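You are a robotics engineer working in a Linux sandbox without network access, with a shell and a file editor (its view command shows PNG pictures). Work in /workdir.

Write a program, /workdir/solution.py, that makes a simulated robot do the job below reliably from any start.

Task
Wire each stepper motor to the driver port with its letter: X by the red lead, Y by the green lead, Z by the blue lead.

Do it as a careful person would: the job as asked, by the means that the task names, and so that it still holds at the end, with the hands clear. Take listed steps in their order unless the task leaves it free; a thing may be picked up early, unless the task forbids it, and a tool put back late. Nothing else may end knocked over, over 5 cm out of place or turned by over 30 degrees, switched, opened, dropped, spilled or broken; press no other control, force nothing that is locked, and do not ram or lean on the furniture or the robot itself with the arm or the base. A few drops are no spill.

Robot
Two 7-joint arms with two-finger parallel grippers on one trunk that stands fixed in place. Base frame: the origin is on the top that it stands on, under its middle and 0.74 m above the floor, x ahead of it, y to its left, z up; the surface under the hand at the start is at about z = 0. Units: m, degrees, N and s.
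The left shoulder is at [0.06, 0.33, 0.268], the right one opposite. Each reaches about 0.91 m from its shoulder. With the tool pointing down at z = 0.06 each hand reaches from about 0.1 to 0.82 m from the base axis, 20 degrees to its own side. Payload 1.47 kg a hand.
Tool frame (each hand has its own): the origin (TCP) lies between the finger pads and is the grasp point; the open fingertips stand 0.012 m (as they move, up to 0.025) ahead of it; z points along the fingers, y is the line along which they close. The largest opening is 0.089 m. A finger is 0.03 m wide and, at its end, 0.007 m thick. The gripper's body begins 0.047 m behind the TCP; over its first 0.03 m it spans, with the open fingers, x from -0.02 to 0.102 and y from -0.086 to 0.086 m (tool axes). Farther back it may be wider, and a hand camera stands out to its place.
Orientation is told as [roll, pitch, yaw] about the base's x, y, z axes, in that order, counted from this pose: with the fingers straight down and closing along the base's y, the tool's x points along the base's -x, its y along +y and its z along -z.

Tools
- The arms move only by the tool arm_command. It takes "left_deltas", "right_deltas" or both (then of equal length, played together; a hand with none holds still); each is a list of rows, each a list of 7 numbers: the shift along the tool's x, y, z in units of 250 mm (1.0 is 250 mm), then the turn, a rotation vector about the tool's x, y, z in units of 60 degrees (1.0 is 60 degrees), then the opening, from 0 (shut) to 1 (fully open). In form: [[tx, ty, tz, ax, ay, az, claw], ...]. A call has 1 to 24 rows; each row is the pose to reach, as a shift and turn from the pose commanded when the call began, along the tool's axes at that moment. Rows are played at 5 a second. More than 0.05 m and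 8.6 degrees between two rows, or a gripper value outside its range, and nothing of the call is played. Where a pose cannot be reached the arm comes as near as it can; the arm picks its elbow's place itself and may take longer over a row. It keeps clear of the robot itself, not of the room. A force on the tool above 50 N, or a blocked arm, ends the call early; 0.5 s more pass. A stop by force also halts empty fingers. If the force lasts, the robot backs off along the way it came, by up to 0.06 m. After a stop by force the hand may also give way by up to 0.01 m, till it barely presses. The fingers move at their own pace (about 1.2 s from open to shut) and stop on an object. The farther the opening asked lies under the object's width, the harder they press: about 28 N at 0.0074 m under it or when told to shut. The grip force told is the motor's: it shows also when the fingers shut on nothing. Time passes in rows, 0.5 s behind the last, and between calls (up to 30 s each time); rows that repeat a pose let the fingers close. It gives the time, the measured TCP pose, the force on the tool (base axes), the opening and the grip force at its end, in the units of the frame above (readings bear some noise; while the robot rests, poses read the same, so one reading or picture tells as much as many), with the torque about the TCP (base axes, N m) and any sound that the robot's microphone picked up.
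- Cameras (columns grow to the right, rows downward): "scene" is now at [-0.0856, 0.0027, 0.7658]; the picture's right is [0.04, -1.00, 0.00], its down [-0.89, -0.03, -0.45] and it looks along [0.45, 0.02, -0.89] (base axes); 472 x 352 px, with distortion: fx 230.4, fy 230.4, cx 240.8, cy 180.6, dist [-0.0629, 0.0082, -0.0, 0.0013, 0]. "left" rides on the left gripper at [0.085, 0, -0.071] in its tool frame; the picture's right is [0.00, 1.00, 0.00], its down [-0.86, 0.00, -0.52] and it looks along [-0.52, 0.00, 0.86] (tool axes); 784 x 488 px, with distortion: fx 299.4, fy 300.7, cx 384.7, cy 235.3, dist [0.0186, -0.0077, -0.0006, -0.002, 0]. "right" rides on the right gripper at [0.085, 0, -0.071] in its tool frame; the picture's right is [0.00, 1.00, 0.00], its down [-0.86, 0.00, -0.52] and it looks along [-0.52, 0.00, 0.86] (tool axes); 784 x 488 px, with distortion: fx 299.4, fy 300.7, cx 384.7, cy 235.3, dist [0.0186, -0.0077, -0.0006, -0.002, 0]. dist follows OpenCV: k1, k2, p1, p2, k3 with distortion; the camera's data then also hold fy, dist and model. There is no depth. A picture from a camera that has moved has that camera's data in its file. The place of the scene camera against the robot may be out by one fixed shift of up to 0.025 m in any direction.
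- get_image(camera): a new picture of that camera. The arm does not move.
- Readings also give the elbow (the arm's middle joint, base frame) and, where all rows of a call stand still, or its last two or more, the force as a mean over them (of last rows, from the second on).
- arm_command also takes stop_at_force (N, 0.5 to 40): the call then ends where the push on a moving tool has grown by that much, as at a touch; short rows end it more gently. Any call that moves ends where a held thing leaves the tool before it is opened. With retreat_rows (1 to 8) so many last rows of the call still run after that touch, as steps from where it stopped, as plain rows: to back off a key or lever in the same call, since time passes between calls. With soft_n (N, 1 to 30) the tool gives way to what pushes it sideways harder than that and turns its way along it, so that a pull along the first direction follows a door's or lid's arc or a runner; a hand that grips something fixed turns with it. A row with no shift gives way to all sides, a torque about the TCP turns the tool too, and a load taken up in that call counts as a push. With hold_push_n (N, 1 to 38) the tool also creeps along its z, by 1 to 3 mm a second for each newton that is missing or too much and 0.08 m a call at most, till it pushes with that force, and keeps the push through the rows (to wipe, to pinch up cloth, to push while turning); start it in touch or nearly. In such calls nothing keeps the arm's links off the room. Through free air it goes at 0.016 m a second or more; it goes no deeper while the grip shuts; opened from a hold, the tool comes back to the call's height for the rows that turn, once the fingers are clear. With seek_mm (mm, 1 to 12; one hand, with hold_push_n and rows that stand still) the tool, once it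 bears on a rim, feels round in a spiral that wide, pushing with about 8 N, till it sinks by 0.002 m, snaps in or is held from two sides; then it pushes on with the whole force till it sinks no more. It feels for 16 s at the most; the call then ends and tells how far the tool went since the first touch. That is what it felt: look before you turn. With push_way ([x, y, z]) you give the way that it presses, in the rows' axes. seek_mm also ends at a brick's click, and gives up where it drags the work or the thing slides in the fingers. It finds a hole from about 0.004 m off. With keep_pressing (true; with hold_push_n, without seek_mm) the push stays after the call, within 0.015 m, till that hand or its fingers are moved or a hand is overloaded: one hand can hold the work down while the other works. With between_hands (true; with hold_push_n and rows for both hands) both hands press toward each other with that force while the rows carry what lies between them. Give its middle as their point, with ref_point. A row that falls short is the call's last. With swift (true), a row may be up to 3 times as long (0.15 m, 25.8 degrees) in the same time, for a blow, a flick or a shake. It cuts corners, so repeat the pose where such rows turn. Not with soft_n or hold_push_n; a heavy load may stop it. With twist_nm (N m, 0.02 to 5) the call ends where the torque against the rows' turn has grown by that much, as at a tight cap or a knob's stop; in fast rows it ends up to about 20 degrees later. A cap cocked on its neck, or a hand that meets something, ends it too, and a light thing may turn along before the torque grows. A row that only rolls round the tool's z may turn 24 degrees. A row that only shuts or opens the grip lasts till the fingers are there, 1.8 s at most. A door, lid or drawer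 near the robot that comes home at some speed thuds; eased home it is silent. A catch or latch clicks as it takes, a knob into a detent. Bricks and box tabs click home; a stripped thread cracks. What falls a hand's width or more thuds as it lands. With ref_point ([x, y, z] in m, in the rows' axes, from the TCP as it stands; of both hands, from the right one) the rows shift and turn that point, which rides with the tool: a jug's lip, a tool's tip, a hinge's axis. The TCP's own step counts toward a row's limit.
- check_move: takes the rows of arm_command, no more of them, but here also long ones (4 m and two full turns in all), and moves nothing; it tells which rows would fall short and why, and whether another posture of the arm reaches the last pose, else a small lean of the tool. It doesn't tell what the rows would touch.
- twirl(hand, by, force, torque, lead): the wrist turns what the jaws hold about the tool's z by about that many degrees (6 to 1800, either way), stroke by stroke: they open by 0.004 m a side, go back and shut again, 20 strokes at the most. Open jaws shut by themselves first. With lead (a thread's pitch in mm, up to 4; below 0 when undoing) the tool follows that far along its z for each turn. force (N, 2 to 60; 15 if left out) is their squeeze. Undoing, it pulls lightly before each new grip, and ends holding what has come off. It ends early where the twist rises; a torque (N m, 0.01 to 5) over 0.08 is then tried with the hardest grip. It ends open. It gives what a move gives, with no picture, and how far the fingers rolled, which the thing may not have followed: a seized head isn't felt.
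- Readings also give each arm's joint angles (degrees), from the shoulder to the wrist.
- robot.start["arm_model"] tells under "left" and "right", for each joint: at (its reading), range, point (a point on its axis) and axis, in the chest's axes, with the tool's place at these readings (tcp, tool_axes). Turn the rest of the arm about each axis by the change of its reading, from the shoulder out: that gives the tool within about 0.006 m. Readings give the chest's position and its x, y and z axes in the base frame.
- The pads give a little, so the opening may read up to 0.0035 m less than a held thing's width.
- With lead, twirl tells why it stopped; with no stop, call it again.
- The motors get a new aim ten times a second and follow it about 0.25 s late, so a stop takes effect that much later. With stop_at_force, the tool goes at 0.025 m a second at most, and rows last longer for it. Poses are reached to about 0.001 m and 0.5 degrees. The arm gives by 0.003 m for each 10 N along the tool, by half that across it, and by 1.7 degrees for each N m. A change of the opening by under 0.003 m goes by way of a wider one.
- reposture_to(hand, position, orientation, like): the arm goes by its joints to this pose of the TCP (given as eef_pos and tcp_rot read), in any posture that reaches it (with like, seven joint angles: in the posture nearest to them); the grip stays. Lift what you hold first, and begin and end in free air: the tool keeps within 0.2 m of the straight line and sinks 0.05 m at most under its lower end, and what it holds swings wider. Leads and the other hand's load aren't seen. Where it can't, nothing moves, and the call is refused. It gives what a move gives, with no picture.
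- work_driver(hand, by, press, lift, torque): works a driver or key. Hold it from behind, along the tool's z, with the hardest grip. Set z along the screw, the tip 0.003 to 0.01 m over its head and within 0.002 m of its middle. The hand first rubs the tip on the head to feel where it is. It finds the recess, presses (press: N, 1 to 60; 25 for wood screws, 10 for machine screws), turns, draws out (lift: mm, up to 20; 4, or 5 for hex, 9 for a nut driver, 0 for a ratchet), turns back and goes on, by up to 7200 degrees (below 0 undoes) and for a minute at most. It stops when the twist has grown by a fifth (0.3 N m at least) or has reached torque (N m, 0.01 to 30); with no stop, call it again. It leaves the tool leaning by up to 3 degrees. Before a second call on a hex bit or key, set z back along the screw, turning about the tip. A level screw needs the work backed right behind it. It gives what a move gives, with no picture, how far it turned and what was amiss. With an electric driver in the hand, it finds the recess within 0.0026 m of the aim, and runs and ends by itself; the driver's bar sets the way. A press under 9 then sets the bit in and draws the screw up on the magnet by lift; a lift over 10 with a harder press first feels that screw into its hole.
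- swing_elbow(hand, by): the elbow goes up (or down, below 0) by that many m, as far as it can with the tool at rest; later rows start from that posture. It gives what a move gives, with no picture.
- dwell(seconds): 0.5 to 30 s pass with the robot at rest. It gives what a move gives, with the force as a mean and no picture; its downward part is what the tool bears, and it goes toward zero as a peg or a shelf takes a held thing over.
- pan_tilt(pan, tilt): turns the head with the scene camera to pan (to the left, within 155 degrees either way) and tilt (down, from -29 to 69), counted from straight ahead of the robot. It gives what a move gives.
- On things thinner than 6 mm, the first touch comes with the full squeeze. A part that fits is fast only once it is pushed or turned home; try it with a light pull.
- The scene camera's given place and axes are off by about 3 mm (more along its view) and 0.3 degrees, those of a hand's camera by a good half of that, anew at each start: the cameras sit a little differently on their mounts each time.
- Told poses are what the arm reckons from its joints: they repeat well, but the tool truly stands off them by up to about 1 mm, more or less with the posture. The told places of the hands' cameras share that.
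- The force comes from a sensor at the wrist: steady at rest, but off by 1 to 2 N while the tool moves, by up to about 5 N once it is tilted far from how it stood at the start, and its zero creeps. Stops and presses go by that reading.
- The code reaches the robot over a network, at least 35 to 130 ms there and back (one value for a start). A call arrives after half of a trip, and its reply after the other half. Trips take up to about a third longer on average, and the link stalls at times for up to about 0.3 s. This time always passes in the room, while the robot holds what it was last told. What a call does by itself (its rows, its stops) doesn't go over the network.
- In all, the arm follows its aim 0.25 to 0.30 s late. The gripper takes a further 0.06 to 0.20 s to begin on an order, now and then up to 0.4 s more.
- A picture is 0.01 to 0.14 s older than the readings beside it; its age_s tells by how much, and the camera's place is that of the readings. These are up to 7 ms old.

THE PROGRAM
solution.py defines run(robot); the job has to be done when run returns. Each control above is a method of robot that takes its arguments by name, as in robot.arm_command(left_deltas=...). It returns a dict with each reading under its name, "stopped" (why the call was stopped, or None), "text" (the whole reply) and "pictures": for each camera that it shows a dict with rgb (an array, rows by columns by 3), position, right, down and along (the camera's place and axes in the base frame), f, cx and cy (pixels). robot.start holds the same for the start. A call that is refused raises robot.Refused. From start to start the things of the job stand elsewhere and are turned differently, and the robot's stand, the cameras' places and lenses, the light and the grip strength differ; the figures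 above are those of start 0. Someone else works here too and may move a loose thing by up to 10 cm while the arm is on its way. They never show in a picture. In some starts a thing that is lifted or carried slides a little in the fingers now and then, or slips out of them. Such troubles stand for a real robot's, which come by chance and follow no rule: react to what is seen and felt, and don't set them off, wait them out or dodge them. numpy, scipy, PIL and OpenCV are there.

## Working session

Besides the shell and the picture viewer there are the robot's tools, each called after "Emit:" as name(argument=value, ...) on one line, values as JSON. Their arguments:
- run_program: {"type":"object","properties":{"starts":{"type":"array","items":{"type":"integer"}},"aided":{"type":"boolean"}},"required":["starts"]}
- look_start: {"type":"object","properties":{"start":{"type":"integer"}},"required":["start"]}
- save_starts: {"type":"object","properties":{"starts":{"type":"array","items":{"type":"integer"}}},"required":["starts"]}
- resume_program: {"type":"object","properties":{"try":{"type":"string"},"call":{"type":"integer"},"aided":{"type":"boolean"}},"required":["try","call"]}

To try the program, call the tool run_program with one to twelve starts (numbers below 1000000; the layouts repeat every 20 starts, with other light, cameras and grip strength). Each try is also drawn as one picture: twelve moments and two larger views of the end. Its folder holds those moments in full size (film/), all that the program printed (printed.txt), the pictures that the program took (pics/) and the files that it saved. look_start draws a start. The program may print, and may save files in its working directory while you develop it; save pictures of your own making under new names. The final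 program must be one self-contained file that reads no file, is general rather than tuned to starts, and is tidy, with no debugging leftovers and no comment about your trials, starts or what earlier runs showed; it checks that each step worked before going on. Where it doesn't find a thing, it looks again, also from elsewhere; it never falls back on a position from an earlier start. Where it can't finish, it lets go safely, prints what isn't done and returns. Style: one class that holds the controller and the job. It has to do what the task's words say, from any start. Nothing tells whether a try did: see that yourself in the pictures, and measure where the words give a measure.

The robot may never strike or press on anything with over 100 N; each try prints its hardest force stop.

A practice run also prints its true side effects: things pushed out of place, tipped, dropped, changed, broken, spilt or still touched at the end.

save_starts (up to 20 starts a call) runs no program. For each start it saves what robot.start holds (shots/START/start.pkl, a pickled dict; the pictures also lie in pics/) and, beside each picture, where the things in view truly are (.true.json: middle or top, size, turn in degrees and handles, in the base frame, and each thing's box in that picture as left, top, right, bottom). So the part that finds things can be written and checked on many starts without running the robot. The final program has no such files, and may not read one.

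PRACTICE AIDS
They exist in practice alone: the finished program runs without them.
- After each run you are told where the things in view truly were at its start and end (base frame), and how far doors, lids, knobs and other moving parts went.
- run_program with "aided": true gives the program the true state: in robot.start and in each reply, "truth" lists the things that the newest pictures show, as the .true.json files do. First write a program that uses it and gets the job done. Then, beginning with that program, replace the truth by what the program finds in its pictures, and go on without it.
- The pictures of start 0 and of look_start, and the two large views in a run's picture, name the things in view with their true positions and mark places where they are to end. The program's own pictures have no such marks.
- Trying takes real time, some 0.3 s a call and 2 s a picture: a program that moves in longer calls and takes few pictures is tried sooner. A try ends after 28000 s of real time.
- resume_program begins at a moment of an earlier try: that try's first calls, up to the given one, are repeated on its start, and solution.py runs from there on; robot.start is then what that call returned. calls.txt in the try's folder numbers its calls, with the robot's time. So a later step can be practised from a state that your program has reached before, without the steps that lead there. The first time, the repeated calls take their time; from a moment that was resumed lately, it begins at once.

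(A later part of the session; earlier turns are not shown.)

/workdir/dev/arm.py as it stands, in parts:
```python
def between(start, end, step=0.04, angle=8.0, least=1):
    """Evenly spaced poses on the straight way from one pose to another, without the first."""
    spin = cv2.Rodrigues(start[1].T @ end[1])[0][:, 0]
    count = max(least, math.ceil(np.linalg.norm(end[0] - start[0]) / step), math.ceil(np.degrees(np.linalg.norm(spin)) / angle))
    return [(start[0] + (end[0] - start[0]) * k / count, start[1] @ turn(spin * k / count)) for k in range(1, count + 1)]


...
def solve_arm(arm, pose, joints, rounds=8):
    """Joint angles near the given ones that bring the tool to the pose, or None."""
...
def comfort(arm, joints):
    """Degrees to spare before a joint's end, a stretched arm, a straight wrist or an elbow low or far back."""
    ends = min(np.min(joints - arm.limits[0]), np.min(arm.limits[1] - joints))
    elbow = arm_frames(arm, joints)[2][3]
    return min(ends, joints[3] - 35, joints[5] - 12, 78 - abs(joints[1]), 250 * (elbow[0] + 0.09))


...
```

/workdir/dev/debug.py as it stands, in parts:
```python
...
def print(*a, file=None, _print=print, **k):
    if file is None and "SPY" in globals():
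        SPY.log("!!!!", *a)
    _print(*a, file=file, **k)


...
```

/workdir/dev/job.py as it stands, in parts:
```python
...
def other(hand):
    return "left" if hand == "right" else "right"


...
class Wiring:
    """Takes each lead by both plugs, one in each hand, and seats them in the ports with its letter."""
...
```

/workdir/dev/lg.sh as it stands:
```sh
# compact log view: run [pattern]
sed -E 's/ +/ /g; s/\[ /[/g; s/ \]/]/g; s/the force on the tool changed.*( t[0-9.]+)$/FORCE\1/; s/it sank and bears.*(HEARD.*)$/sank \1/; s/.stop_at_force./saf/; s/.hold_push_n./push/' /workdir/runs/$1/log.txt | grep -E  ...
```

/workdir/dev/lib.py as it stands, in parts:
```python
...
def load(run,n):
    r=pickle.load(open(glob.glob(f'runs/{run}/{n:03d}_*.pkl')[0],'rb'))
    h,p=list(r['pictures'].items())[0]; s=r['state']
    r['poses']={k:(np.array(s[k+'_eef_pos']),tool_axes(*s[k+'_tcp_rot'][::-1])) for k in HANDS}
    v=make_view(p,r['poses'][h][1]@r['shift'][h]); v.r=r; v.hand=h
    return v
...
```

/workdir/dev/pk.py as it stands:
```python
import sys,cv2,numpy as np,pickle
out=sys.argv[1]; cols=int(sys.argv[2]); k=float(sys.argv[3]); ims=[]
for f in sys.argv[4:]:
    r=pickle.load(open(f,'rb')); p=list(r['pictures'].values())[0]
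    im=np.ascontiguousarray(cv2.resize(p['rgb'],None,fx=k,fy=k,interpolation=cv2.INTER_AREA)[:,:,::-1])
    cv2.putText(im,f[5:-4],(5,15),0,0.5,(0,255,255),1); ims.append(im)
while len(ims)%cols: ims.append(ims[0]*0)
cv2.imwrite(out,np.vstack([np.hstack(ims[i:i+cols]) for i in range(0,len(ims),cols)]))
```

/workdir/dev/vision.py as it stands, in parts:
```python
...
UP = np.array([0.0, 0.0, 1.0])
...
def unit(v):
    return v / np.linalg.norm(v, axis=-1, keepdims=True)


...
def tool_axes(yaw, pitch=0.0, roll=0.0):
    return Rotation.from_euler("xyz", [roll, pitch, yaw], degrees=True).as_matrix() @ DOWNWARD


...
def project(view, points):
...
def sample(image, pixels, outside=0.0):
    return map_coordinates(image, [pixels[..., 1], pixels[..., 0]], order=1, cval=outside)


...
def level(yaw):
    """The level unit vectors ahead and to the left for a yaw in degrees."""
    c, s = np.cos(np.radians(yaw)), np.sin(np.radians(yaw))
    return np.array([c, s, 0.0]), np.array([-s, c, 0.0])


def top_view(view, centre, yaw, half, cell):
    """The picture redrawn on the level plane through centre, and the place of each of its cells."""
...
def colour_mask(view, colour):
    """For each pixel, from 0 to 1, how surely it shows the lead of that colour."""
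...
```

```bash
cd /workdir; cat > dev/t15.py <<'EOF'
exec(open('dev/lib.py').read())
for run in sorted(glob.glob('runs/015_*')):
    run=run[5:]
    for f in sorted(glob.glob(f'runs/{run}/*catch*pkl'))[:5]:
        v=load(run,int(f.split('/')[-1][:3])); h=other(v.hand); s=v.r['state']
        T=[(t['name'][:5],t['centre'],t.get('tilt')) for t in v.r['truth'] if 'plug' in t['name'] and t['centre'][2]>0.08]
        print(run[4:],f.split('/')[-1][:3],s['t'],h[0],np.array(s[h+'_eef_pos'])*1000,s[h+'_tcp_rot'],np.int32(s[h+'_joint angles']),s[h+'_ft_force'],T)
EOF
python3 dev/t15.py | sed -E 's/ +/ /g'
```

```text
start100 006 45.3 r [370.1 140. 499.4] [-0.9, 79.8, -86.0] [ 71 -13 -25 116 83 46 -99] [-1.6, -0.7, -0.6] [('green', [0.282, 0.113, 0.134], 23), ('green', [0.368, 0.161, 0.483], 3)]
start100 007 48.0 r [370. 140. 499.4] [-0.9, 79.8, -86.0] [ 71 -13 -25 116 83 46 -99] [-1.7, -0.9, -0.8] [('green', [0.281, 0.117, 0.134], 22), ('green', [0.368, 0.161, 0.483], 3)]
start100 008 57.8 r [434. 219.7 528.5] [0.0, 79.9, -100.1] [ 72 2 -21 98 88 28 -92] [-1.7, -1.3, -0.4] [('green', [0.341, 0.221, 0.163], 22), ('green', [0.438, 0.24, 0.513], 3)]
start100 009 59.7 r [434. 219.6 528.5] [0.0, 79.9, -100.1] [ 72 2 -21 98 88 28 -92] [-1.7, -1.1, -0.4] [('green', [0.341, 0.222, 0.163], 22), ('green', [0.438, 0.24, 0.513], 3)]
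start100 010 61.3 r [433.9 219.7 528.5] [0.0, 79.9, -100.1] [ 72 2 -21 98 88 28 -92] [-1.8, -1.2, -0.5] [('green', [0.341, 0.223, 0.163], 22), ('green', [0.438, 0.24, 0.513], 3)]
start102 006 40.1 l [370.3 -40.4 499.8] [-0.8, 80.0, 84.3] [ 80 -33 -38 127 65 43 -94] [0.1, -0.4, 0.9] [('blue ', [0.327, -0.11, 0.185], 8), ('blue ', [0.368, -0.063, 0.484], 2)]
start102 007 41.6 l [370.3 -40.4 499.8] [-0.8, 80.0, 84.3] [ 80 -33 -38 127 65 43 -94] [0.2, -0.6, 1.0] [('blue ', [0.327, -0.11, 0.185], 8), ('blue ', [0.368, -0.064, 0.484], 2)]
start102 008 51.2 l [ 430.4 -102.1 484.7] [-0.2, 80.2, 39.8] [ 50 42 -54 60 110 133 -97] [-0.6, -1.1, 1.0] [('blue ', [0.364, -0.088, 0.163], 10), ('blue ', [0.413, -0.117, 0.469], 2)]
start102 009 52.9 l [ 430.2 -102.3 485.1] [-0.4, 80.2, 39.5] [ 50 42 -54 60 110 133 -97] [-0.6, -1.5, 1.1] [('blue ', [0.36, -0.102, 0.171], 12), ('blue ', [0.413, -0.117, 0.469], 2)]
start102 010 54.2 l [ 430.3 -102.3 484.8] [-0.2, 80.2, 39.7] [ 50 42 -54 60 110 133 -97] [-0.5, -1.3, 1.1] [('blue ', [0.355, -0.11, 0.169], 10), ('blue ', [0.413, -0.117, 0.469], 2)]
start103 006 38.8 l [370. -39.9 499.6] [-0.9, 79.8, 84.3] [ 82 -34 -39 127 64 42 -93] [-0.1, 0.2, -0.3] [('blue ', [0.332, -0.107, 0.181], 9), ('blue ', [0.369, -0.061, 0.482], 7)]
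start103 007 40.3 l [370. -40. 499.6] [-0.9, 79.8, 84.3] [ 82 -34 -39 127 64 42 -93] [-0.1, 0.3, -0.2] [('blue ', [0.33, -0.111, 0.181], 8), ('blue ', [0.368, -0.061, 0.482], 7)]
start103 008 48.7 l [ 425.1 -104.5 491.2] [-1.2, 79.8, 39.2] [ 170 -45 -113 64 38 93 -88] [-0.1, 0.1, -0.1] [('blue ', [0.341, -0.117, 0.157], 5), ('blue ', [0.409, -0.118, 0.473], 12)]
start103 009 50.4 l [ 424.8 -104.8 491.4] [-1.3, 79.8, 38.6] [ 170 -46 -113 63 38 94 -87] [0.0, -0.1, -0.3] [('blue ', [0.342, -0.123, 0.168], 9), ('blue ', [0.409, -0.119, 0.473], 12)]
start103 010 51.7 l [ 424.9 -104.5 491.2] [-1.3, 79.8, 38.6] [ 170 -46 -113 63 38 94 -87] [-0.5, 0.0, -0.2] [('blue ', [0.342, -0.124, 0.168], 9), ('blue ', [0.409, -0.118, 0.473], 12)]
start104 006 41.6 r [371.1 139.9 498.6] [0.8, 79.6, -84.2] [ 58 -12 -15 116 85 49 -100] [0.2, -0.1, -0.5] [('blue ', [0.416, 0.198, 0.2], 18), ('blue ', [0.369, 0.161, 0.48], 3)]
start104 007 43.4 r [371.1 139.8 498.8] [0.8, 79.6, -84.2] [ 58 -12 -15 116 85 49 -100] [0.1, -0.4, -0.5] [('blue ', [0.418, 0.191, 0.199], 17), ('blue ', [0.369, 0.161, 0.48], 3)]
start104 008 53.1 r [352. 157.1 477.4] [-0.6, 79.9, -41.0] [ 48 22 -21 78 83 110 -103] [0.2, -0.1, -0.6] [('blue ', [0.357, 0.222, 0.177], 16), ('blue ', [0.335, 0.171, 0.459], 3)]
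start104 009 54.9 r [351.9 157.2 477.5] [-0.5, 79.9, -40.9] [ 48 22 -21 78 83 110 -103] [-0.1, 0.2, -0.5] [('blue ', [0.357, 0.222, 0.177], 16), ('blue ', [0.335, 0.171, 0.459], 3)]
start104 010 56.3 r [351.9 157.2 477.4] [-0.6, 79.9, -41.0] [ 48 22 -21 78 83 110 -103] [-0.1, 0.0, -0.5] [('blue ', [0.357, 0.222, 0.177], 16), ('blue ', [0.335, 0.171, 0.459], 3)]
start105 006 43.6 r [370. 139.5 499.7] [0.4, 80.0, -84.6] [ 82 -15 -34 116 80 43 -99] [0.3, 0.1, -0.2] [('blue ', [0.424, 0.174, 0.211], 26), ('blue ', [0.368, 0.161, 0.481], 1)]
start105 007 45.6 r [370. 139.5 499.8] [0.5, 80.0, -84.5] [ 82 -15 -34 116 80 43 -99] [0.2, 0.2, -0.2] [('blue ', [0.424, 0.174, 0.211], 26), ('blue ', [0.368, 0.16, 0.481], 1)]
start105 008 55.8 r [305.3 172.2 459.9] [-1.4, 79.8, -71.3] [ 84 -9 -36 117 83 58 -106] [0.4, 0.3, -0.3] [('blue ', [0.343, 0.215, 0.159], 28), ('blue ', [0.298, 0.192, 0.441], 1)]
start105 009 57.8 r [305.3 172.3 459.9] [-1.4, 79.8, -71.4] [ 84 -9 -36 117 83 58 -106] [0.3, -0.1, -0.2] [('blue ', [0.312, 0.194, 0.142], 30), ('blue ', [0.298, 0.192, 0.441], 1)]
start105 010 59.3 r [305.3 172.4 459.9] [-1.4, 79.8, -71.4] [ 84 -9 -36 117 83 58 -106] [0.2, 0.4, 0.2] [('blue ', [0.323, 0.203, 0.163], 21), ('blue ', [0.298, 0.192, 0.441], 1)]
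start106 006 44.9 r [369.6 139.8 499.6] [-0.1, 79.9, -85.0] [ 82 -15 -35 116 80 43 -99] [0.8, -0.4, -1.4] [('blue ', [0.415, 0.193, 0.193], 3), ('blue ', [0.368, 0.161, 0.482], 1)]
start106 007 47.3 r [369.5 140. 499.6] [-0.1, 79.9, -85.0] [ 82 -15 -35 116 80 43 -99] [0.7, -0.5, -1.4] [('blue ', [0.415, 0.193, 0.193], 3), ('blue ', [0.368, 0.161, 0.482], 1)]
start106 008 56.3 r [356.3 151.3 476.7] [0.5, 79.8, -39.5] [ 64 28 -47 77 94 119 -104] [1.0, -1.8, -1.0] [('blue ', [0.352, 0.219, 0.169], 3), ('blue ', [0.34, 0.165, 0.459], 1)]
start106 009 58.1 r [356.3 151.3 476.8] [0.6, 79.8, -39.4] [ 64 28 -47 77 94 119 -104] [1.0, -1.9, -1.1] [('blue ', [0.352, 0.219, 0.169], 3), ('blue ', [0.34, 0.165, 0.459], 1)]
start106 010 59.5 r [356.4 151.3 476.7] [0.5, 79.8, -39.5] [ 64 28 -47 77 94 119 -104] [0.8, -1.6, -1.1] [('blue ', [0.352, 0.219, 0.169], 3), ('blue ', [0.34, 0.165, 0.459], 1)]
start107 006 40.9 l [369.3 -39.9 499.3] [-0.1, 79.8, 84.7] [-79 46 131 130 44 30 -81] [-0.6, -0.1, -0.6] [('blue ', [0.314, -0.082, 0.191], 2), ('blue ', [0.366, -0.062, 0.481], 2)]
start107 007 42.6 l [369.3 -39.9 499.3] [0.0, 79.8, 84.8] [-79 46 131 130 44 30 -81] [-0.4, -0.8, -0.6] [('blue ', [0.314, -0.082, 0.191], 2), ('blue ', [0.366, -0.063, 0.481], 2)]
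start107 008 49.8 l [414.3 -94. 476.5] [-1.3, 79.7, 68.4] [-50 41 102 108 41 48 -89] [-0.6, -0.2, -0.6] [('blue ', [0.346, -0.12, 0.167], 3), ('blue ', [0.405, -0.115, 0.458], 2)]
start107 009 51.5 l [414.4 -94. 476.5] [-1.2, 79.7, 68.5] [-50 41 102 108 41 48 -89] [-0.8, -0.3, -0.8] [('blue ', [0.346, -0.12, 0.167], 3), ('blue ', [0.405, -0.116, 0.458], 2)]
start107 010 52.8 l [414.3 -94. 476.5] [-1.2, 79.7, 68.4] [-50 41 102 108 41 48 -89] [-0.4, -0.4, -0.6] [('blue ', [0.346, -0.12, 0.167], 3), ('blue ', [0.405, -0.115, 0.458], 2)]
start108 006 43.5 l [370. -39.9 499.5] [-0.1, 80.2, 84.9] [-76 49 129 131 39 27 -78] [1.6, 0.3, 0.6] [('blue ', [0.332, -0.112, 0.182], 8), ('blue ', [0.368, -0.062, 0.482], 4)]
start108 007 45.2 l [370. -40. 499.5] [0.0, 80.2, 85.0] [-76 49 129 130 39 27 -78] [1.5, -0.3, 0.7] [('blue ', [0.332, -0.112, 0.182], 8), ('blue ', [0.368, -0.062, 0.482], 4)]
start108 008 54.8 l [426.6 -96.3 487.9] [-0.6, 80.3, 39.4] [-15 57 86 66 21 88 -80] [3.0, -0.5, 0.9] [('blue ', [0.338, -0.116, 0.169], 7), ('blue ', [0.41, -0.11, 0.471], 4)]
start108 009 56.8 l [426.3 -96.7 487.8] [-0.6, 80.3, 39.4] [-15 57 86 66 21 88 -80] [3.6, -0.7, 1.3] [('blue ', [0.342, -0.119, 0.17], 8), ('blue ', [0.41, -0.111, 0.471], 4)]
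start108 010 58.3 l [426.5 -96.6 487.8] [-0.6, 80.3, 39.4] [-15 57 86 66 21 88 -80] [3.4, -0.8, 1.1] [('blue ', [0.342, -0.119, 0.17], 8), ('blue ', [0.41, -0.111, 0.471], 4)]
start109 006 41.0 l [369.1 -39.5 499.8] [0.5, 80.3, 85.4] [-76 49 129 131 39 27 -78] [0.4, 0.2, -0.5] [('blue ', [0.325, -0.106, 0.186], 8), ('blue ', [0.367, -0.062, 0.483], 0)]
start109 007 43.3 l [369.2 -39.5 499.7] [0.4, 80.3, 85.4] [-76 49 129 131 39 27 -78] [0.4, 0.4, -0.6] [('blue ', [0.325, -0.106, 0.186], 8), ('blue ', [0.367, -0.062, 0.483], 0)]
start109 008 53.2 l [422.6 -86.3 486.4] [-0.5, 80.1, 54.6] [-35 50 94 91 28 67 -83] [0.2, 0.0, -1.0] [('blue ', [0.348, -0.123, 0.171], 8), ('blue ', [0.41, -0.104, 0.47], 0)]
start109 009 55.7 l [422.5 -86.5 486.4] [-0.5, 80.0, 54.5] [-35 50 94 91 28 67 -83] [0.3, 0.2, -0.6] [('blue ', [0.348, -0.123, 0.171], 8), ('blue ', [0.41, -0.104, 0.47], 0)]
start109 010 57.0 l [422.6 -86.5 486.4] [-0.5, 80.1, 54.5] [-35 50 94 91 28 67 -83] [0.2, 0.1, -0.8] [('blue ', [0.348, -0.123, 0.171], 8), ('blue ', [0.41, -0.104, 0.47], 0)]
start110 006 41.9 l [369.8 -39.8 499. ] [-1.6, 80.0, 83.5] [-97 34 139 128 63 42 -93] [0.3, 0.2, -0.3] [('blue ', [0.315, -0.07, 0.197], 11), ('blue ', [0.368, -0.061, 0.48], 1)]
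start110 007 43.5 l [369.8 -39.8 499. ] [-1.5, 80.0, 83.6] [-97 34 139 128 63 42 -93] [0.1, -0.1, -0.3] [('blue ', [0.315, -0.07, 0.197], 11), ('blue ', [0.368, -0.062, 0.48], 1)]
start110 008 51.6 l [405.2 -88.7 472. ] [-1.6, 80.0, 83.5] [ -86 22 128 120 73 44 -102] [0.4, 0.1, -0.1] [('blue ', [0.348, -0.118, 0.169], 12), ('blue ', [0.403, -0.11, 0.453], 1)]
start110 009 53.5 l [405.2 -88.7 471.9] [-1.5, 80.0, 83.6] [ -86 22 128 120 73 44 -102] [0.1, 0.2, -0.1] [('blue ', [0.348, -0.118, 0.169], 12), ('blue ', [0.403, -0.11, 0.453], 1)]
start110 010 54.9 l [405.3 -88.6 471.8] [-1.6, 80.0, 83.5] [ -86 22 128 120 73 44 -102] [0.3, 0.2, 0.0] [('blue ', [0.348, -0.118, 0.169], 12), ('blue ', [0.403, -0.11, 0.453], 1)]
start111 006 47.2 r [369.7 139.9 500.8] [0.7, 80.2, -84.2] [ 66 -13 -21 116 84 47 -100] [0.5, -4.6, -1.2] [('blue ', [0.422, 0.179, 0.208], 17), ('blue ', [0.368, 0.162, 0.484], 0)]
start111 007 48.9 r [369.7 139.8 501. ] [0.8, 80.2, -84.2] [ 66 -13 -21 116 84 47 -100] [0.5, -4.5, -1.1] [('blue ', [0.421, 0.18, 0.207], 17), ('blue ', [0.368, 0.161, 0.484], 0)]
start111 008 58.8 r [340.2 151.7 461.1] [0.9, 80.1, -38.8] [ 57 22 -32 83 85 112 -107] [-1.2, -3.5, 0.0] [('blue ', [0.348, 0.215, 0.166], 17), ('blue ', [0.324, 0.166, 0.444], 0)]
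start111 009 60.7 r [340.2 151.7 461.2] [1.1, 80.1, -38.7] [ 57 22 -32 83 85 112 -107] [-1.1, -3.1, 0.1] [('blue ', [0.347, 0.21, 0.159], 19), ('blue ', [0.324, 0.166, 0.444], 0)]
start111 010 62.2 r [340.1 151.8 461.3] [1.1, 80.1, -38.6] [ 57 22 -32 83 85 112 -107] [-1.3, -3.2, 0.2] [('blue ', [0.346, 0.212, 0.166], 17), ('blue ', [0.323, 0.166, 0.444], 0)]
```

```bash
cd /workdir; cat dev/t11.py; ls shots | head -30; python3 - <<'EOF'
import pickle,numpy as np
np.set_printoptions(precision=3,suppress=True,linewidth=200)
s=pickle.load(open('shots/0/start.pkl','rb'))
for h in ('left','right'):
    m=s['arm_model'][h]
    for k,v in m.items(): print(h,k,np.array(v).tolist())
EOF
```

```text
exec(open('dev/lib.py').read())
from types import SimpleNamespace as N
np.set_printoptions(precision=0)
W=Wiring(N(start=pickle.load(open('shots/0/start.pkl','rb'))))
for h,s in HANDS.items():
    for names in (['lookout'],['aside'],['high','dangle','offer','pair'],['watch','catch','pair']):
        print(h,names,best_posture(W.arms[h],[station(h,n) for n in names]))
    q=best_posture(W.arms[h],[station(h,n) for n in ['watch','catch','pair']])[1]
    out=[]
    for yaw in range(-75,121,15):
        g=station(h,'catch')[0]+UP*.02,tool_axes(yaw*s,65)
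        out.append((yaw,round(follow(W.arms[h],q,[station(h,'watch')]+[backed(g,*o) for o in AIR_VIEWS]+[g,station(h,'pair')]))))
    print('taker',out)
    q=best_posture(W.arms[h],[station(h,n) for n in ['offer','pair']])[1]; out=[]
    for yaw in range(25,146,15):
        g=station(other(h),'catch')[0]+UP*.32+.08*level(yaw*s)[0],tool_axes(yaw*s,80)
        out.append((yaw,round(follow(W.arms[h],q,[station(h,'offer'),g,station(h,'pair')]))))
    print('holder',out)
for st in range(20):
    T=json.load(open(f'shots/{st}/pics/000_scene.true.json'))['things']; out=[]
    for col in ('red','green','blue'):
        for t in [t for t in T if t['name']==col+' plug']:
            hd=(t['yaw']+270)%360-180; g=(np.array(t['centre'])-.017*level(hd)[0]+UP*.021,tool_axes(hd,-10)); o=''
            for h in HANDS:
                way=[shifted(g,.28*UP),g,shifted(g,.3*UP)]
                o+=f' {h[0]}{best_posture(W.arms[h],way+[station(h,"high"),station(h,"dangle")])[0]:2.0f}/{best_posture(W.arms[h],way)[0]:2.0f}'
            out.append(f"{col[0]}{hd:4.0f}{o}")
    print(st,' | '.join(out))
0
1
10
11
12
13
14
15
16
17
18
19
2
3
4
5
6
7
8
9
left at [92.91, -39.26, -50.57, 113.83, -29.3, 93.16, -132.15]
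left range [[-175.0, 175.0], [-116.0, 118.0], [-175.0, 175.0], [-3.0, 181.0], [-175.0, 175.0], [-95.0, 178.0], [-175.0, 175.0]]
left point [[0.06, 0.33, 0.0], [0.06, 0.33, 0.0], [0.0694, 0.5152, 0.2269], [0.1086, 0.4874, 0.248], [0.3637, 0.262, 0.3343], [0.3637, 0.262, 0.3343], [0.4147, 0.2056, 0.2373]]
left axis [[0.0, 0.0, -1.0], [0.9987, -0.0507, 0.0], [-0.0321, -0.6321, -0.7742], [0.6646, 0.5651, -0.4889], [-0.6699, 0.7404, -0.0549], [0.7415, 0.6709, -0.0002], [0.0003, 0.0, 1.0]]
left slides [False, False, False, False, False, False, False]
left tcp [0.4146, 0.2056, 0.0875]
left tool_axes [[-1.0, 0.0002, 0.0003], [0.0002, 1.0, 0.0], [-0.0003, 0.0, -1.0]]
right at [48.17, -15.75, -10.07, 119.51, -2.82, 76.03, -140.87]
right range [[-175.0, 175.0], [-116.0, 118.0], [-175.0, 175.0], [-3.0, 181.0], [-175.0, 175.0], [-95.0, 178.0], [-175.0, 175.0]]
right point [[0.06, -0.33, 0.0], [0.06, -0.33, 0.0], [0.007, -0.3893, 0.282], [0.047, -0.3583, 0.2961], [0.3216, -0.1396, 0.2884], [0.3216, -0.1396, 0.2884], [0.3805, -0.0916, 0.1914]]
right axis [[0.0, 0.0, 1.0], [-0.7451, 0.6669, 0.0], [-0.181, -0.2022, 0.9625], [-0.6215, 0.782, 0.0474], [0.7525, 0.6127, -0.2416], [-0.6315, 0.7754, -0.0003], [0.0, -0.0003, -1.0]]
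right slides [False, False, False, False, False, False, False]
right tcp [0.3805, -0.0917, 0.0416]
right tool_axes [[-1.0, -0.0004, 0.0], [-0.0004, 1.0, -0.0003], [0.0, -0.0003, -1.0]]
```

```bash
cd /workdir; cat > dev/t16.py <<'EOF'
exec(open('dev/lib.py').read())
from types import SimpleNamespace as N
np.set_printoptions(precision=0)
W=Wiring(N(start=pickle.load(open('shots/0/start.pkl','rb'))))
arm=W.arms['left']
def sweep(poses,q):
    out=[]
    for a,b in zip([poses[0]]+poses[:-1],poses):
        for p in between(a,b,0.05,8):
            q=solve_arm(arm,p,q,20) if q is not None else None
        out.append((round(comfort(arm,q)),q) if q is not None else (-99,None))
    return out
for pitch,drop in ((30,.385),(45,.365),(60,.345),(80,.315)):
  for S in ((0.38,0.05,0.14),(0.38,-0.03,0.14),(0.38,0.05,0.19),(0.38,-0.03,0.19),(0.33,0.0,0.19)):
    def hp(y): return np.array(S)+drop*UP+0.08*level(y)[0],tool_axes(y,pitch)
    best=None
    for sw in (0,30,60,90,120,-40):
      for w in (-100,):
        off=hp(110)[0]-arm.points[0]; b=np.degrees(np.arctan2(off[1],off[0]))*arm.axes[0,2]
        q=solve_arm(arm,hp(110),np.array([b-sw,10,sw,110,0,80,w],float),60)
        if q is None: continue
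        r=sweep([hp(y) for y in range(110,9,-20)],q)[::-1]+sweep([hp(y) for y in range(110,271,20)],q)[1:]
        n=sum(c>8 for c,_ in r)
        if best is None or n>best[0]: best=(n,[c for c,_ in r],q)
    print(pitch,S,best)
print(list(range(10,271,20)))
EOF
python3 dev/t16.py
```

```text
30 (0.38, 0.05, 0.14) (10, [-99, -99, 24, 46, 37, 26, 17, 12, 12, 19, 35, 17, -99, -99], array([ 64., -38., -23., 108.,  -0.,  81., -28.]))
30 (0.38, -0.03, 0.14) (9, [-99, -99, 11, 42, 43, 35, 28, 26, 28, 37, 19, -99, -99, -99], array([ 73., -30., -24., 104.,  -2.,  76., -20.]))
30 (0.38, 0.05, 0.19) (8, [-99, -99, -99, 28, 40, 30, 22, 18, 19, 27, 24, -99, -99, -99], array([ 65., -32., -24.,  94.,   1.,  89., -28.]))
30 (0.38, -0.03, 0.19) (7, [-99, -99, -99, 23, 37, 25, 17, 15, 21, 27, -99, -99, -99, -99], array([ 32., -21.,   1.,  90.,  18.,  87., -34.]))
30 (0.33, 0.0, 0.19) (8, [-99, -99, 14, 39, 41, 32, 25, 22, 24, 34, 7, -99, -99, -99], array([ 73., -35., -18.,  98.,  -3.,  86., -16.]))
45 (0.38, 0.05, 0.14) (5, [-99, -99, 37, 45, 32, 16, 2, -8, -11, -8, 3, 20, -99, -99], array([ 57., -49., -22., 126.,   7.,  63., -35.]))
45 (0.38, -0.03, 0.14) (7, [-99, -99, 29, 52, 39, 25, 13, 5, 4, 15, 24, -99, -99, -99], array([ 65., -41., -20., 123.,   5.,  55., -26.]))
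45 (0.38, 0.05, 0.19) (6, [-99, -99, 19, 48, 34, 19, 6, -3, -6, -1, 13, 14, -99, -99], array([ 58., -45., -22., 115.,   8.,  69., -33.]))
45 (0.38, -0.03, 0.19) (9, [-99, -99, 13, 46, 41, 28, 17, 10, 12, 26, 15, -99, -99, -99], array([ 67., -38., -20., 113.,   5.,  61., -25.]))
45 (0.33, 0.0, 0.19) (6, [-99, -99, 35, 43, 35, 22, 9, 1, 0, 6, 19, -99, -99, -99], array([ 65., -48., -16., 119.,   3.,  65., -20.]))
60 (0.38, 0.05, 0.14) (5, [-99, 10, 24, 23, 19, 15, -4, -99, -99, -99, -99, -99, -99, -99], array([-118.,   62.,  152.,  142.,    7.,   44.,  -37.]))
60 (0.38, -0.03, 0.14) (5, [-99, -99, 36, 38, 32, 19, 1, -15, -21, -17, -2, 10, -99, -99], array([ 63., -50., -20., 140.,  17.,  34., -38.]))
60 (0.38, 0.05, 0.19) (5, [-99, -99, 36, 38, 30, 10, -7, -20, -25, -21, -9, 15, -99, -99], array([ 54., -55., -22., 132.,  19.,  51., -43.]))
60 (0.38, -0.03, 0.19) (4, [-99, -99, 30, 32, 29, 19, -99, -99, -99, -99, -99, -99, -99, -99], array([-109.,   50.,  156.,  132.,    5.,   39.,  -27.]))
60 (0.33, 0.0, 0.19) (6, [-99, 13, 33, 30, 24, 13, -5, -18, -23, -20, -7, 11, -99, -99], array([ 60., -58., -15., 137.,  12.,  45., -29.]))
80 (0.38, 0.05, 0.14) (4, [-99, 22, 43, 41, 12, -13, -29, -36, -33, -31, -29, -22, -11, -99], array([ 18., -57.,  -9., 154.,  76.,  55., -93.]))
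80 (0.38, -0.03, 0.14) (4, [-99, 17, 52, 42, 18, -1, -10, -33, -63, -83, -99, -99, -99, -99], array([ 35., -50.,  -2., 151.,  87.,  36., -96.]))
80 (0.38, 0.05, 0.19) (4, [-99, 13, 41, 40, 11, -13, -28, -34, -30, -28, -25, -18, -5, -99], array([ 16., -55.,  -7., 147.,  74.,  58., -86.]))
80 (0.38, -0.03, 0.19) (4, [-99, 10, 12, 12, 13, -4, -99, -99, -99, -99, -99, -99, -99, -99], array([-102.,   60.,  151.,  152.,   20.,    8.,  -45.]))
80 (0.33, 0.0, 0.19) (4, [-99, 14, 16, 14, 10, 5, -12, -32, -35, -28, -14, -7, -99, -99], array([ 64., -70., -17., 158.,  32.,  17., -49.]))
[10, 30, 50, 70, 90, 110, 130, 150, 170, 190, 210, 230, 250, 270]
```

```bash
cd /workdir; python3 - <<'EOF'
import json
for st in range(20):
    T=json.load(open(f'shots/{st}/pics/000_scene.true.json'))['things']
    print(st,[(t['name'][:5],t['size'],t.get('yaw')) for t in T if 'lead' in t['name']])
print(T[0]);print(T[1])
EOF
sh dev/lg.sh 014_start3 'true \[|present|catch [lr] \[3[67]' 150 | head -40;  sh dev/lg.sh 015_start110 'true \[|present' 150 | head -40
```

```text
 true [([0.357, 0.075, 0.17], 117.0, 7)]
 true [([0.357, 0.075, 0.17], 117.0, 7)]
47 catch>present l [491. 89.9 479.4] [1 80 42] F[0.8 0.3 0.4] g15.2 j[-28 57 78 57 26 112 -84] t44.2
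 true [([0.362, 0.078, 0.164], 120.0, 7)]
 true [([0.362, 0.078, 0.164], 120.0, 7)]
65 catch>present l [403.8 151.2 485.5] [-2 80 113] F[0.2 0.3 -0.4] g14.8 j[-138 55 156 147 59 35 -84] t63.5
67 catch r [366.5 -6.7 224.9] [-13 65 -133] F[-0.6 0.2 0.9] g31.8 j[-12 -41 54 160 129 47 -111] t65.2
 true [([0.393, 0.071, 0.17], 148.0, 8)]
 true [([0.362, 0.078, 0.164], 120.0, 7)]
 true [([0.362, 0.078, 0.164], 120.0, 7)]
89 catch>present l [404.1 151.9 485.7] [0 80 116] F[0.1 -0.6 -0.1] g14.8 j[-137 55 155 147 59 35 -83] t84.6
91 catch r [365.5 -7.5 225.4] [-12 65 -132] F[-0.5 0.7 0.7] g31.8 j[0 -32 43 158 129 38 -118] t86.3
 true [([0.394, 0.072, 0.171], 148.0, 8)]
 true [([0.394, 0.072, 0.171], 148.0, 8)]
100 catch r [377.7 17.9 212.7] [-13 65 -133] F[-0.6 0.6 0.3] g31.8 j[-8 -26 52 153 135 38 -123] t95.5
 true [([0.394, 0.072, 0.171], 148.0, 8)]
103 catch r [376.4 35.6 206.5] [-20 62 -138] F[-0.3 0.3 0.4] g31.8 j[-8 -21 54 150 133 36 -121] t97.3
 true [([0.407, 0.084, 0.159], -13.0, 6)]
 true [([0.407, 0.084, 0.159], -13.0, 6)]
199 catch>present r [396.8 -24. 488.] [0 80 -86] F[-0.4 0.4 0.7] g14.8 j[-9 -23 16 126 86 88 -103] t191.8
 true [([0.408, 0.074, 0.166], -12.0, 7)]
 true [([0.408, 0.074, 0.166], -12.0, 7)]
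 true [([0.408, 0.074, 0.166], -12.0, 7)]
 true [([0.42, 0.046, 0.159], -127.0, 27)]
304 catch r [360.2 -73.6 250.8] [0 65 -85] F[0.1 0.6 0.5] g31.8 j[-8 -20 17 150 76 75 -128] t284.1
 true [([0.42, 0.046, 0.159], -127.0, 27)]
309 catch>present l [417.4 175.5 491.] [0 80 70] F[0.9 -0.3 -0.4] g15.2 j[-29 -4 15 106 70 120 -111] t287.0
 true [([0.416, 0.066, 0.169], -138.0, 27)]
 true [([0.416, 0.066, 0.169], -138.0, 27)]
 true [([0.416, 0.066, 0.169], -138.0, 27)]
 true [([0.315, -0.07, 0.197], 34.0, 11)]
 true [([0.315, -0.07, 0.197], 34.0, 11)]
49 catch>present l [405.7 -88.6 471.9] [-2 80 84] F[0.3 0.1 -0.3] g14.8 j[-86 21 128 120 73 44 -102] t47.8
 true [([0.348, -0.118, 0.169], 34.0, 12)]
 true [([0.348, -0.118, 0.169], 34.0, 12)]
 true [([0.348, -0.118, 0.169], 34.0, 12)]
 true [([0.329, 0.205, 0.181], 60.0, 8)]
 true [([0.329, 0.205, 0.181], 60.0, 8)]
156 catch>present r [419.5 187.6 490.5] [1 80 -55] F[0.3 -0.1 -0.5] g14.8 j[64 30 -48 74 100 105 -98] t161.2
 true [([0.342, 0.22, 0.173], 90.0, 9)]
 true [([0.342, 0.22, 0.173], 90.0, 9)]
 true [([0.342, 0.22, 0.173], 90.0, 9)]Traceback (most recent call last):
  File "<stdin>", line 4, in <module>
KeyError: 'size'
```

```bash
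cd /workdir; python3 - <<'EOF'
import json
T=json.load(open(f'shots/0/pics/000_scene.true.json'))['things']
for t in T[:6]: print(t)
EOF
cat > dev/t17.py <<'EOF'
exec(open('dev/lib.py').read())
# lead lengths from the survey pictures: pixel area of the colour in a top view
for st in range(100,112):
    out=[]
    for col in ('red','green','blue'):
        best=0
        for n in (1,2):
            v=load(f'015_start{st}',n); m=colour_mask(v,col)
            _,pl=top_view(v,np.array([0.33,0.03,0.003]),0,(0.25,0.45),0.001)
            t=sample(m,project(v,pl))>0.5
            k,lab,stats,_=cv2.connectedComponentsWithStats(np.uint8(t))
            T=[x for x in v.r['truth'] if x['name']==col+' motor lead']
            if not T: continue
            P=[x['centre'] for x in v.r['truth'] if x['name']==col+' plug']
            if len(P)==2:
                mid=np.mean(P,axis=0); d=unit(np.array(T[0]['centre'])-mid)
                q=pl[t]-mid; a=q@d; b=np.abs(q@np.cross(d,UP))
                aa=np.sort(a[(b<0.03)&(a<0.35)&(a>0)])
                if len(aa)>10: best=max(best,aa[-10])
        out.append(round(best*1000))
    print(st,out)
EOF
python3 dev/t17.py
```

```text
{'name': 'red motor lead', 'centre': [0.287, -0.311, 0.003], 'corners': [[0.385, -0.286, 0.007], [0.36, -0.24, 0.007], [0.208, -0.327, 0.002], [0.228, -0.363, 0.002]], 'top_z': 0.007, 'box': [306, 164, 344, 210]}
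{'name': 'red plug', 'centre': [0.383, -0.228, 0.007], 'size': [0.015, 0.013, 0.037], 'yaw': -61.0, 'tilt': 90, 'foot_top_z': [0.0, 0.013], 'box': [298, 160, 307, 171]}
{'name': 'red plug', 'centre': [0.408, -0.273, 0.007], 'size': [0.015, 0.013, 0.037], 'yaw': -61.0, 'tilt': 90, 'foot_top_z': [0.0, 0.013], 'box': [309, 154, 317, 165]}
{'name': 'green motor lead', 'centre': [0.274, 0.045, 0.036], 'corners': [[0.341, -0.02, 0.007], [0.303, 0.096, 0.043], [0.221, 0.094, 0.056], [0.236, -0.006, 0.036]], 'top_z': 0.056, 'box': [208, 171, 249, 199]}
{'name': 'green plug', 'centre': [0.343, -0.047, 0.007], 'size': [0.015, 0.013, 0.037], 'yaw': -176.0, 'tilt': 90, 'foot_top_z': [0.0, 0.014], 'box': [247, 170, 260, 174]}
{'name': 'green plug', 'centre': [0.29, -0.055, 0.008], 'size': [0.015, 0.013, 0.037], 'yaw': -173.0, 'tilt': 90, 'foot_top_z': [0.0, 0.016], 'box': [249, 182, 262, 187]}
100 [212, 206, 216]
101 [211, 210, 217]
102 [211, 216, 213]
103 [210, 216, 215]
104 [212, 217, 203]
105 [214, 212, 194]
106 [212, 215, 212]
107 [212, 211, 213]
108 [211, 216, 213]
109 [212, 216, 214]
110 [210, 217, 207]
111 [213, 217, 202]
```

```bash
cd /workdir; sed -i 's/^for pitch,drop in .*/for pitch,drop in ((10,.405),(20,.395),(30,.385),(35,.38)):/; s/^  for S in .*/  for S in ((0.38,0.10,0.14),(0.38,0.05,0.14),(0.38,0.0,0.14),(0.38,0.10,0.17),(0.38,0.05,0.17),(0.38,0.0,0.17),(0.33,0.05,0.17),(0.33,0.0,0.17)):/' dev/t16.py; python3 dev/t16.py
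```

```text
10 (0.38, 0.1, 0.14) (10, [-99, -99, 18, 32, 34, 26, 19, 16, 17, 21, 31, 24, 3, -99], array([ 21., -20.,   1.,  85.,   8., 109., -46.]))
10 (0.38, 0.05, 0.14) (10, [-99, -99, 9, 28, 40, 39, 36, 35, 36, 38, 27, 9, -99, -99], array([ 73., -20., -28.,  82.,  -5., 107., -27.]))
10 (0.38, 0.0, 0.14) (8, [-99, -99, -7, 22, 35, 36, 32, 32, 36, 28, 9, -99, -99, -99], array([ 35., -11.,   2.,  77.,   6., 106., -31.]))
10 (0.38, 0.1, 0.17) (8, [-99, -99, -99, 18, 31, 31, 25, 22, 23, 29, 24, 4, -99, -99], array([ 21., -15.,   0.,  74.,   8., 114., -45.]))
10 (0.38, 0.05, 0.17) (8, [-99, -99, -99, 13, 27, 32, 25, 22, 24, 26, 9, -99, -99, -99], array([-10., -14.,  28.,  71.,  16., 114., -44.]))
10 (0.38, 0.0, 0.17) (6, [-99, -99, -99, -1, 21, 31, 34, 33, 26, 12, -99, -99, -99, -99], array([ 35.,  -6.,   1.,  66.,   6., 112., -30.]))
10 (0.33, 0.05, 0.17) (9, [-99, -99, 11, 27, 35, 27, 23, 21, 24, 31, 17, -99, -99, -99], array([ 31., -19.,   2.,  78.,   7., 113., -33.]))
10 (0.33, 0.0, 0.17) (7, [-99, -99, -7, 20, 32, 34, 30, 31, 31, 19, -99, -99, -99, -99], array([ 39., -14.,   3.,  73.,   6., 112., -26.]))
20 (0.38, 0.1, 0.14) (10, [-99, -99, 21, 38, 29, 19, 13, 11, 13, 13, 13, 17, -3, -99], array([-48., -37.,  29.,  93.,  42., 115., -74.]))
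20 (0.38, 0.05, 0.14) (10, [-99, -99, 16, 37, 31, 20, 12, 9, 10, 16, 34, 9, -99, -99], array([ 25., -25.,   0.,  95.,  14.,  96., -42.]))
20 (0.38, 0.0, 0.14) (8, [-99, -99, 7, 34, 36, 26, 19, 17, 21, 33, 19, -99, -99, -99], array([ 32., -21.,   1.,  92.,  12.,  93., -35.]))
20 (0.38, 0.1, 0.17) (9, [-99, -99, 0, 27, 33, 23, 17, 14, 16, 18, 20, 10, -99, -99], array([-49., -33.,  30.,  84.,  42., 119., -71.]))
20 (0.38, 0.05, 0.17) (8, [-99, -99, -99, 25, 36, 24, 17, 13, 15, 24, 22, -99, -99, -99], array([ 25., -21.,  -0.,  86.,  14., 101., -41.]))
20 (0.38, 0.0, 0.17) (7, [-99, -99, -99, 21, 38, 30, 23, 22, 27, 29, -3, -99, -99, -99], array([ 32., -17.,   1.,  83.,  12.,  98., -34.]))
20 (0.33, 0.05, 0.17) (9, [-99, -99, 16, 37, 40, 32, 26, 23, 24, 30, 27, -5, -99, -99], array([ 71., -33., -20.,  92.,  -5., 100., -19.]))
20 (0.33, 0.0, 0.17) (8, [-99, -99, 11, 34, 31, 22, 17, 15, 19, 33, 6, -99, -99, -99], array([ 35., -24.,   2.,  89.,  12.,  98., -29.]))
30 (0.38, 0.1, 0.14) (7, [-99, -99, 26, 47, 33, 21, 10, 4, 2, 6, 18, 34, 1, -99], array([ 57., -41., -23., 108.,   1.,  85., -34.]))
30 (0.38, 0.05, 0.14) (10, [-99, -99, 24, 46, 37, 26, 17, 12, 12, 19, 35, 17, -99, -99], array([ 64., -38., -23., 108.,  -0.,  81., -28.]))
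30 (0.38, 0.0, 0.14) (9, [-99, -99, 15, 44, 41, 32, 24, 21, 22, 31, 29, -99, -99, -99], array([ 70., -34., -23., 105.,  -1.,  78., -23.]))
30 (0.38, 0.1, 0.17) (8, [-99, -99, 11, 37, 35, 23, 13, 7, 6, 11, 25, 21, -99, -99], array([ 58., -38., -24., 101.,   2.,  89., -34.]))
30 (0.38, 0.05, 0.17) (8, [-99, -99, 8, 37, 39, 28, 20, 15, 16, 23, 33, -5, -99, -99], array([ 64., -35., -23., 100.,   1.,  86., -28.]))
30 (0.38, 0.0, 0.17) (8, [-99, -99, -10, 33, 42, 33, 27, 24, 26, 35, 16, -99, -99, -99], array([ 71., -31., -23.,  98.,  -0.,  82., -23.]))
30 (0.33, 0.05, 0.17) (9, [-99, -99, 28, 48, 36, 25, 16, 11, 11, 17, 35, 4, -99, -99], array([ 66., -42., -18., 105.,  -2.,  87., -21.]))
30 (0.33, 0.0, 0.17) (9, [-99, -99, 24, 46, 40, 31, 24, 20, 22, 31, 19, -99, -99, -99], array([ 72., -37., -18., 103.,  -3.,  83., -16.]))
35 (0.38, 0.1, 0.14) (7, [-99, -99, 29, 47, 31, 17, 5, -2, -5, -2, 9, 29, 10, -99], array([ 55., -45., -23., 114.,   4.,  80., -36.]))
35 (0.38, 0.05, 0.14) (8, [-99, -99, 28, 49, 35, 23, 12, 6, 4, 10, 28, 19, -99, -99], array([ 61., -42., -22., 113.,   2.,  75., -30.]))
35 (0.38, 0.0, 0.14) (9, [-99, -99, 24, 49, 39, 28, 19, 14, 15, 25, 33, -99, -99, -99], array([ 67., -37., -22., 112.,   1.,  71., -25.]))
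35 (0.38, 0.1, 0.17) (6, [-99, -99, 16, 42, 33, 19, 8, 1, -1, 3, 16, 28, -99, -99], array([ 56., -42., -23., 106.,   4.,  84., -35.]))
35 (0.38, 0.05, 0.17) (8, [-99, -99, 14, 42, 37, 25, 15, 9, 8, 15, 36, 2, -99, -99], array([ 62., -39., -22., 106.,   3.,  79., -29.]))
35 (0.38, 0.0, 0.17) (9, [-99, -99, 9, 40, 41, 30, 21, 17, 19, 30, 22, -99, -99, -99], array([ 68., -35., -22., 105.,   1.,  76., -24.]))
35 (0.33, 0.05, 0.17) (6, [-99, -99, 32, 46, 34, 22, 11, 5, 3, 8, 26, 8, -99, -99], array([ 64., -46., -17., 111.,   0.,  81., -22.]))
35 (0.33, 0.0, 0.17) (9, [-99, -99, 29, 50, 39, 28, 19, 14, 14, 24, 24, -99, -99, -99], array([ 70., -41., -17., 109.,  -2.,  77., -17.]))
[10, 30, 50, 70, 90, 110, 130, 150, 170, 190, 210, 230, 250, 270]
```

```bash
cd /workdir; ls runs/015_start110 | tr '\n' ' '; python3 dev/pk.py view/a.png 2 1.0 runs/015_start110/01[246]* runs/015_start110/025* runs/015_start100/016* runs/015_start100/025*
```

```text
001_survey_r.pkl 002_survey_l.pkl 003_pick_l.pkl 004_pick_l.pkl 005_pick_l.pkl 006_catch_r.pkl 007_catch_r.pkl 008_catch_r.pkl 009_catch_r.pkl 010_catch_r.pkl 011_insert_l.pkl 012_insert_l.pkl 013_insert_r.pkl 014_insert_r.pkl 015_survey_r.pkl 016_survey_l.pkl 017_pick_r.pkl 018_pick_r.pkl 019_pick_r.pkl 020_catch_l.pkl 021_catch_l.pkl 022_catch_l.pkl 023_catch_l.pkl 024_catch_l.pkl 025_insert_r.pkl 026_insert_r.pkl 027_insert_r.pkl 028_insert_r.pkl 029_insert_r.pkl calls.txt film film.png log.txt pics printed.txt solution.py 
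```

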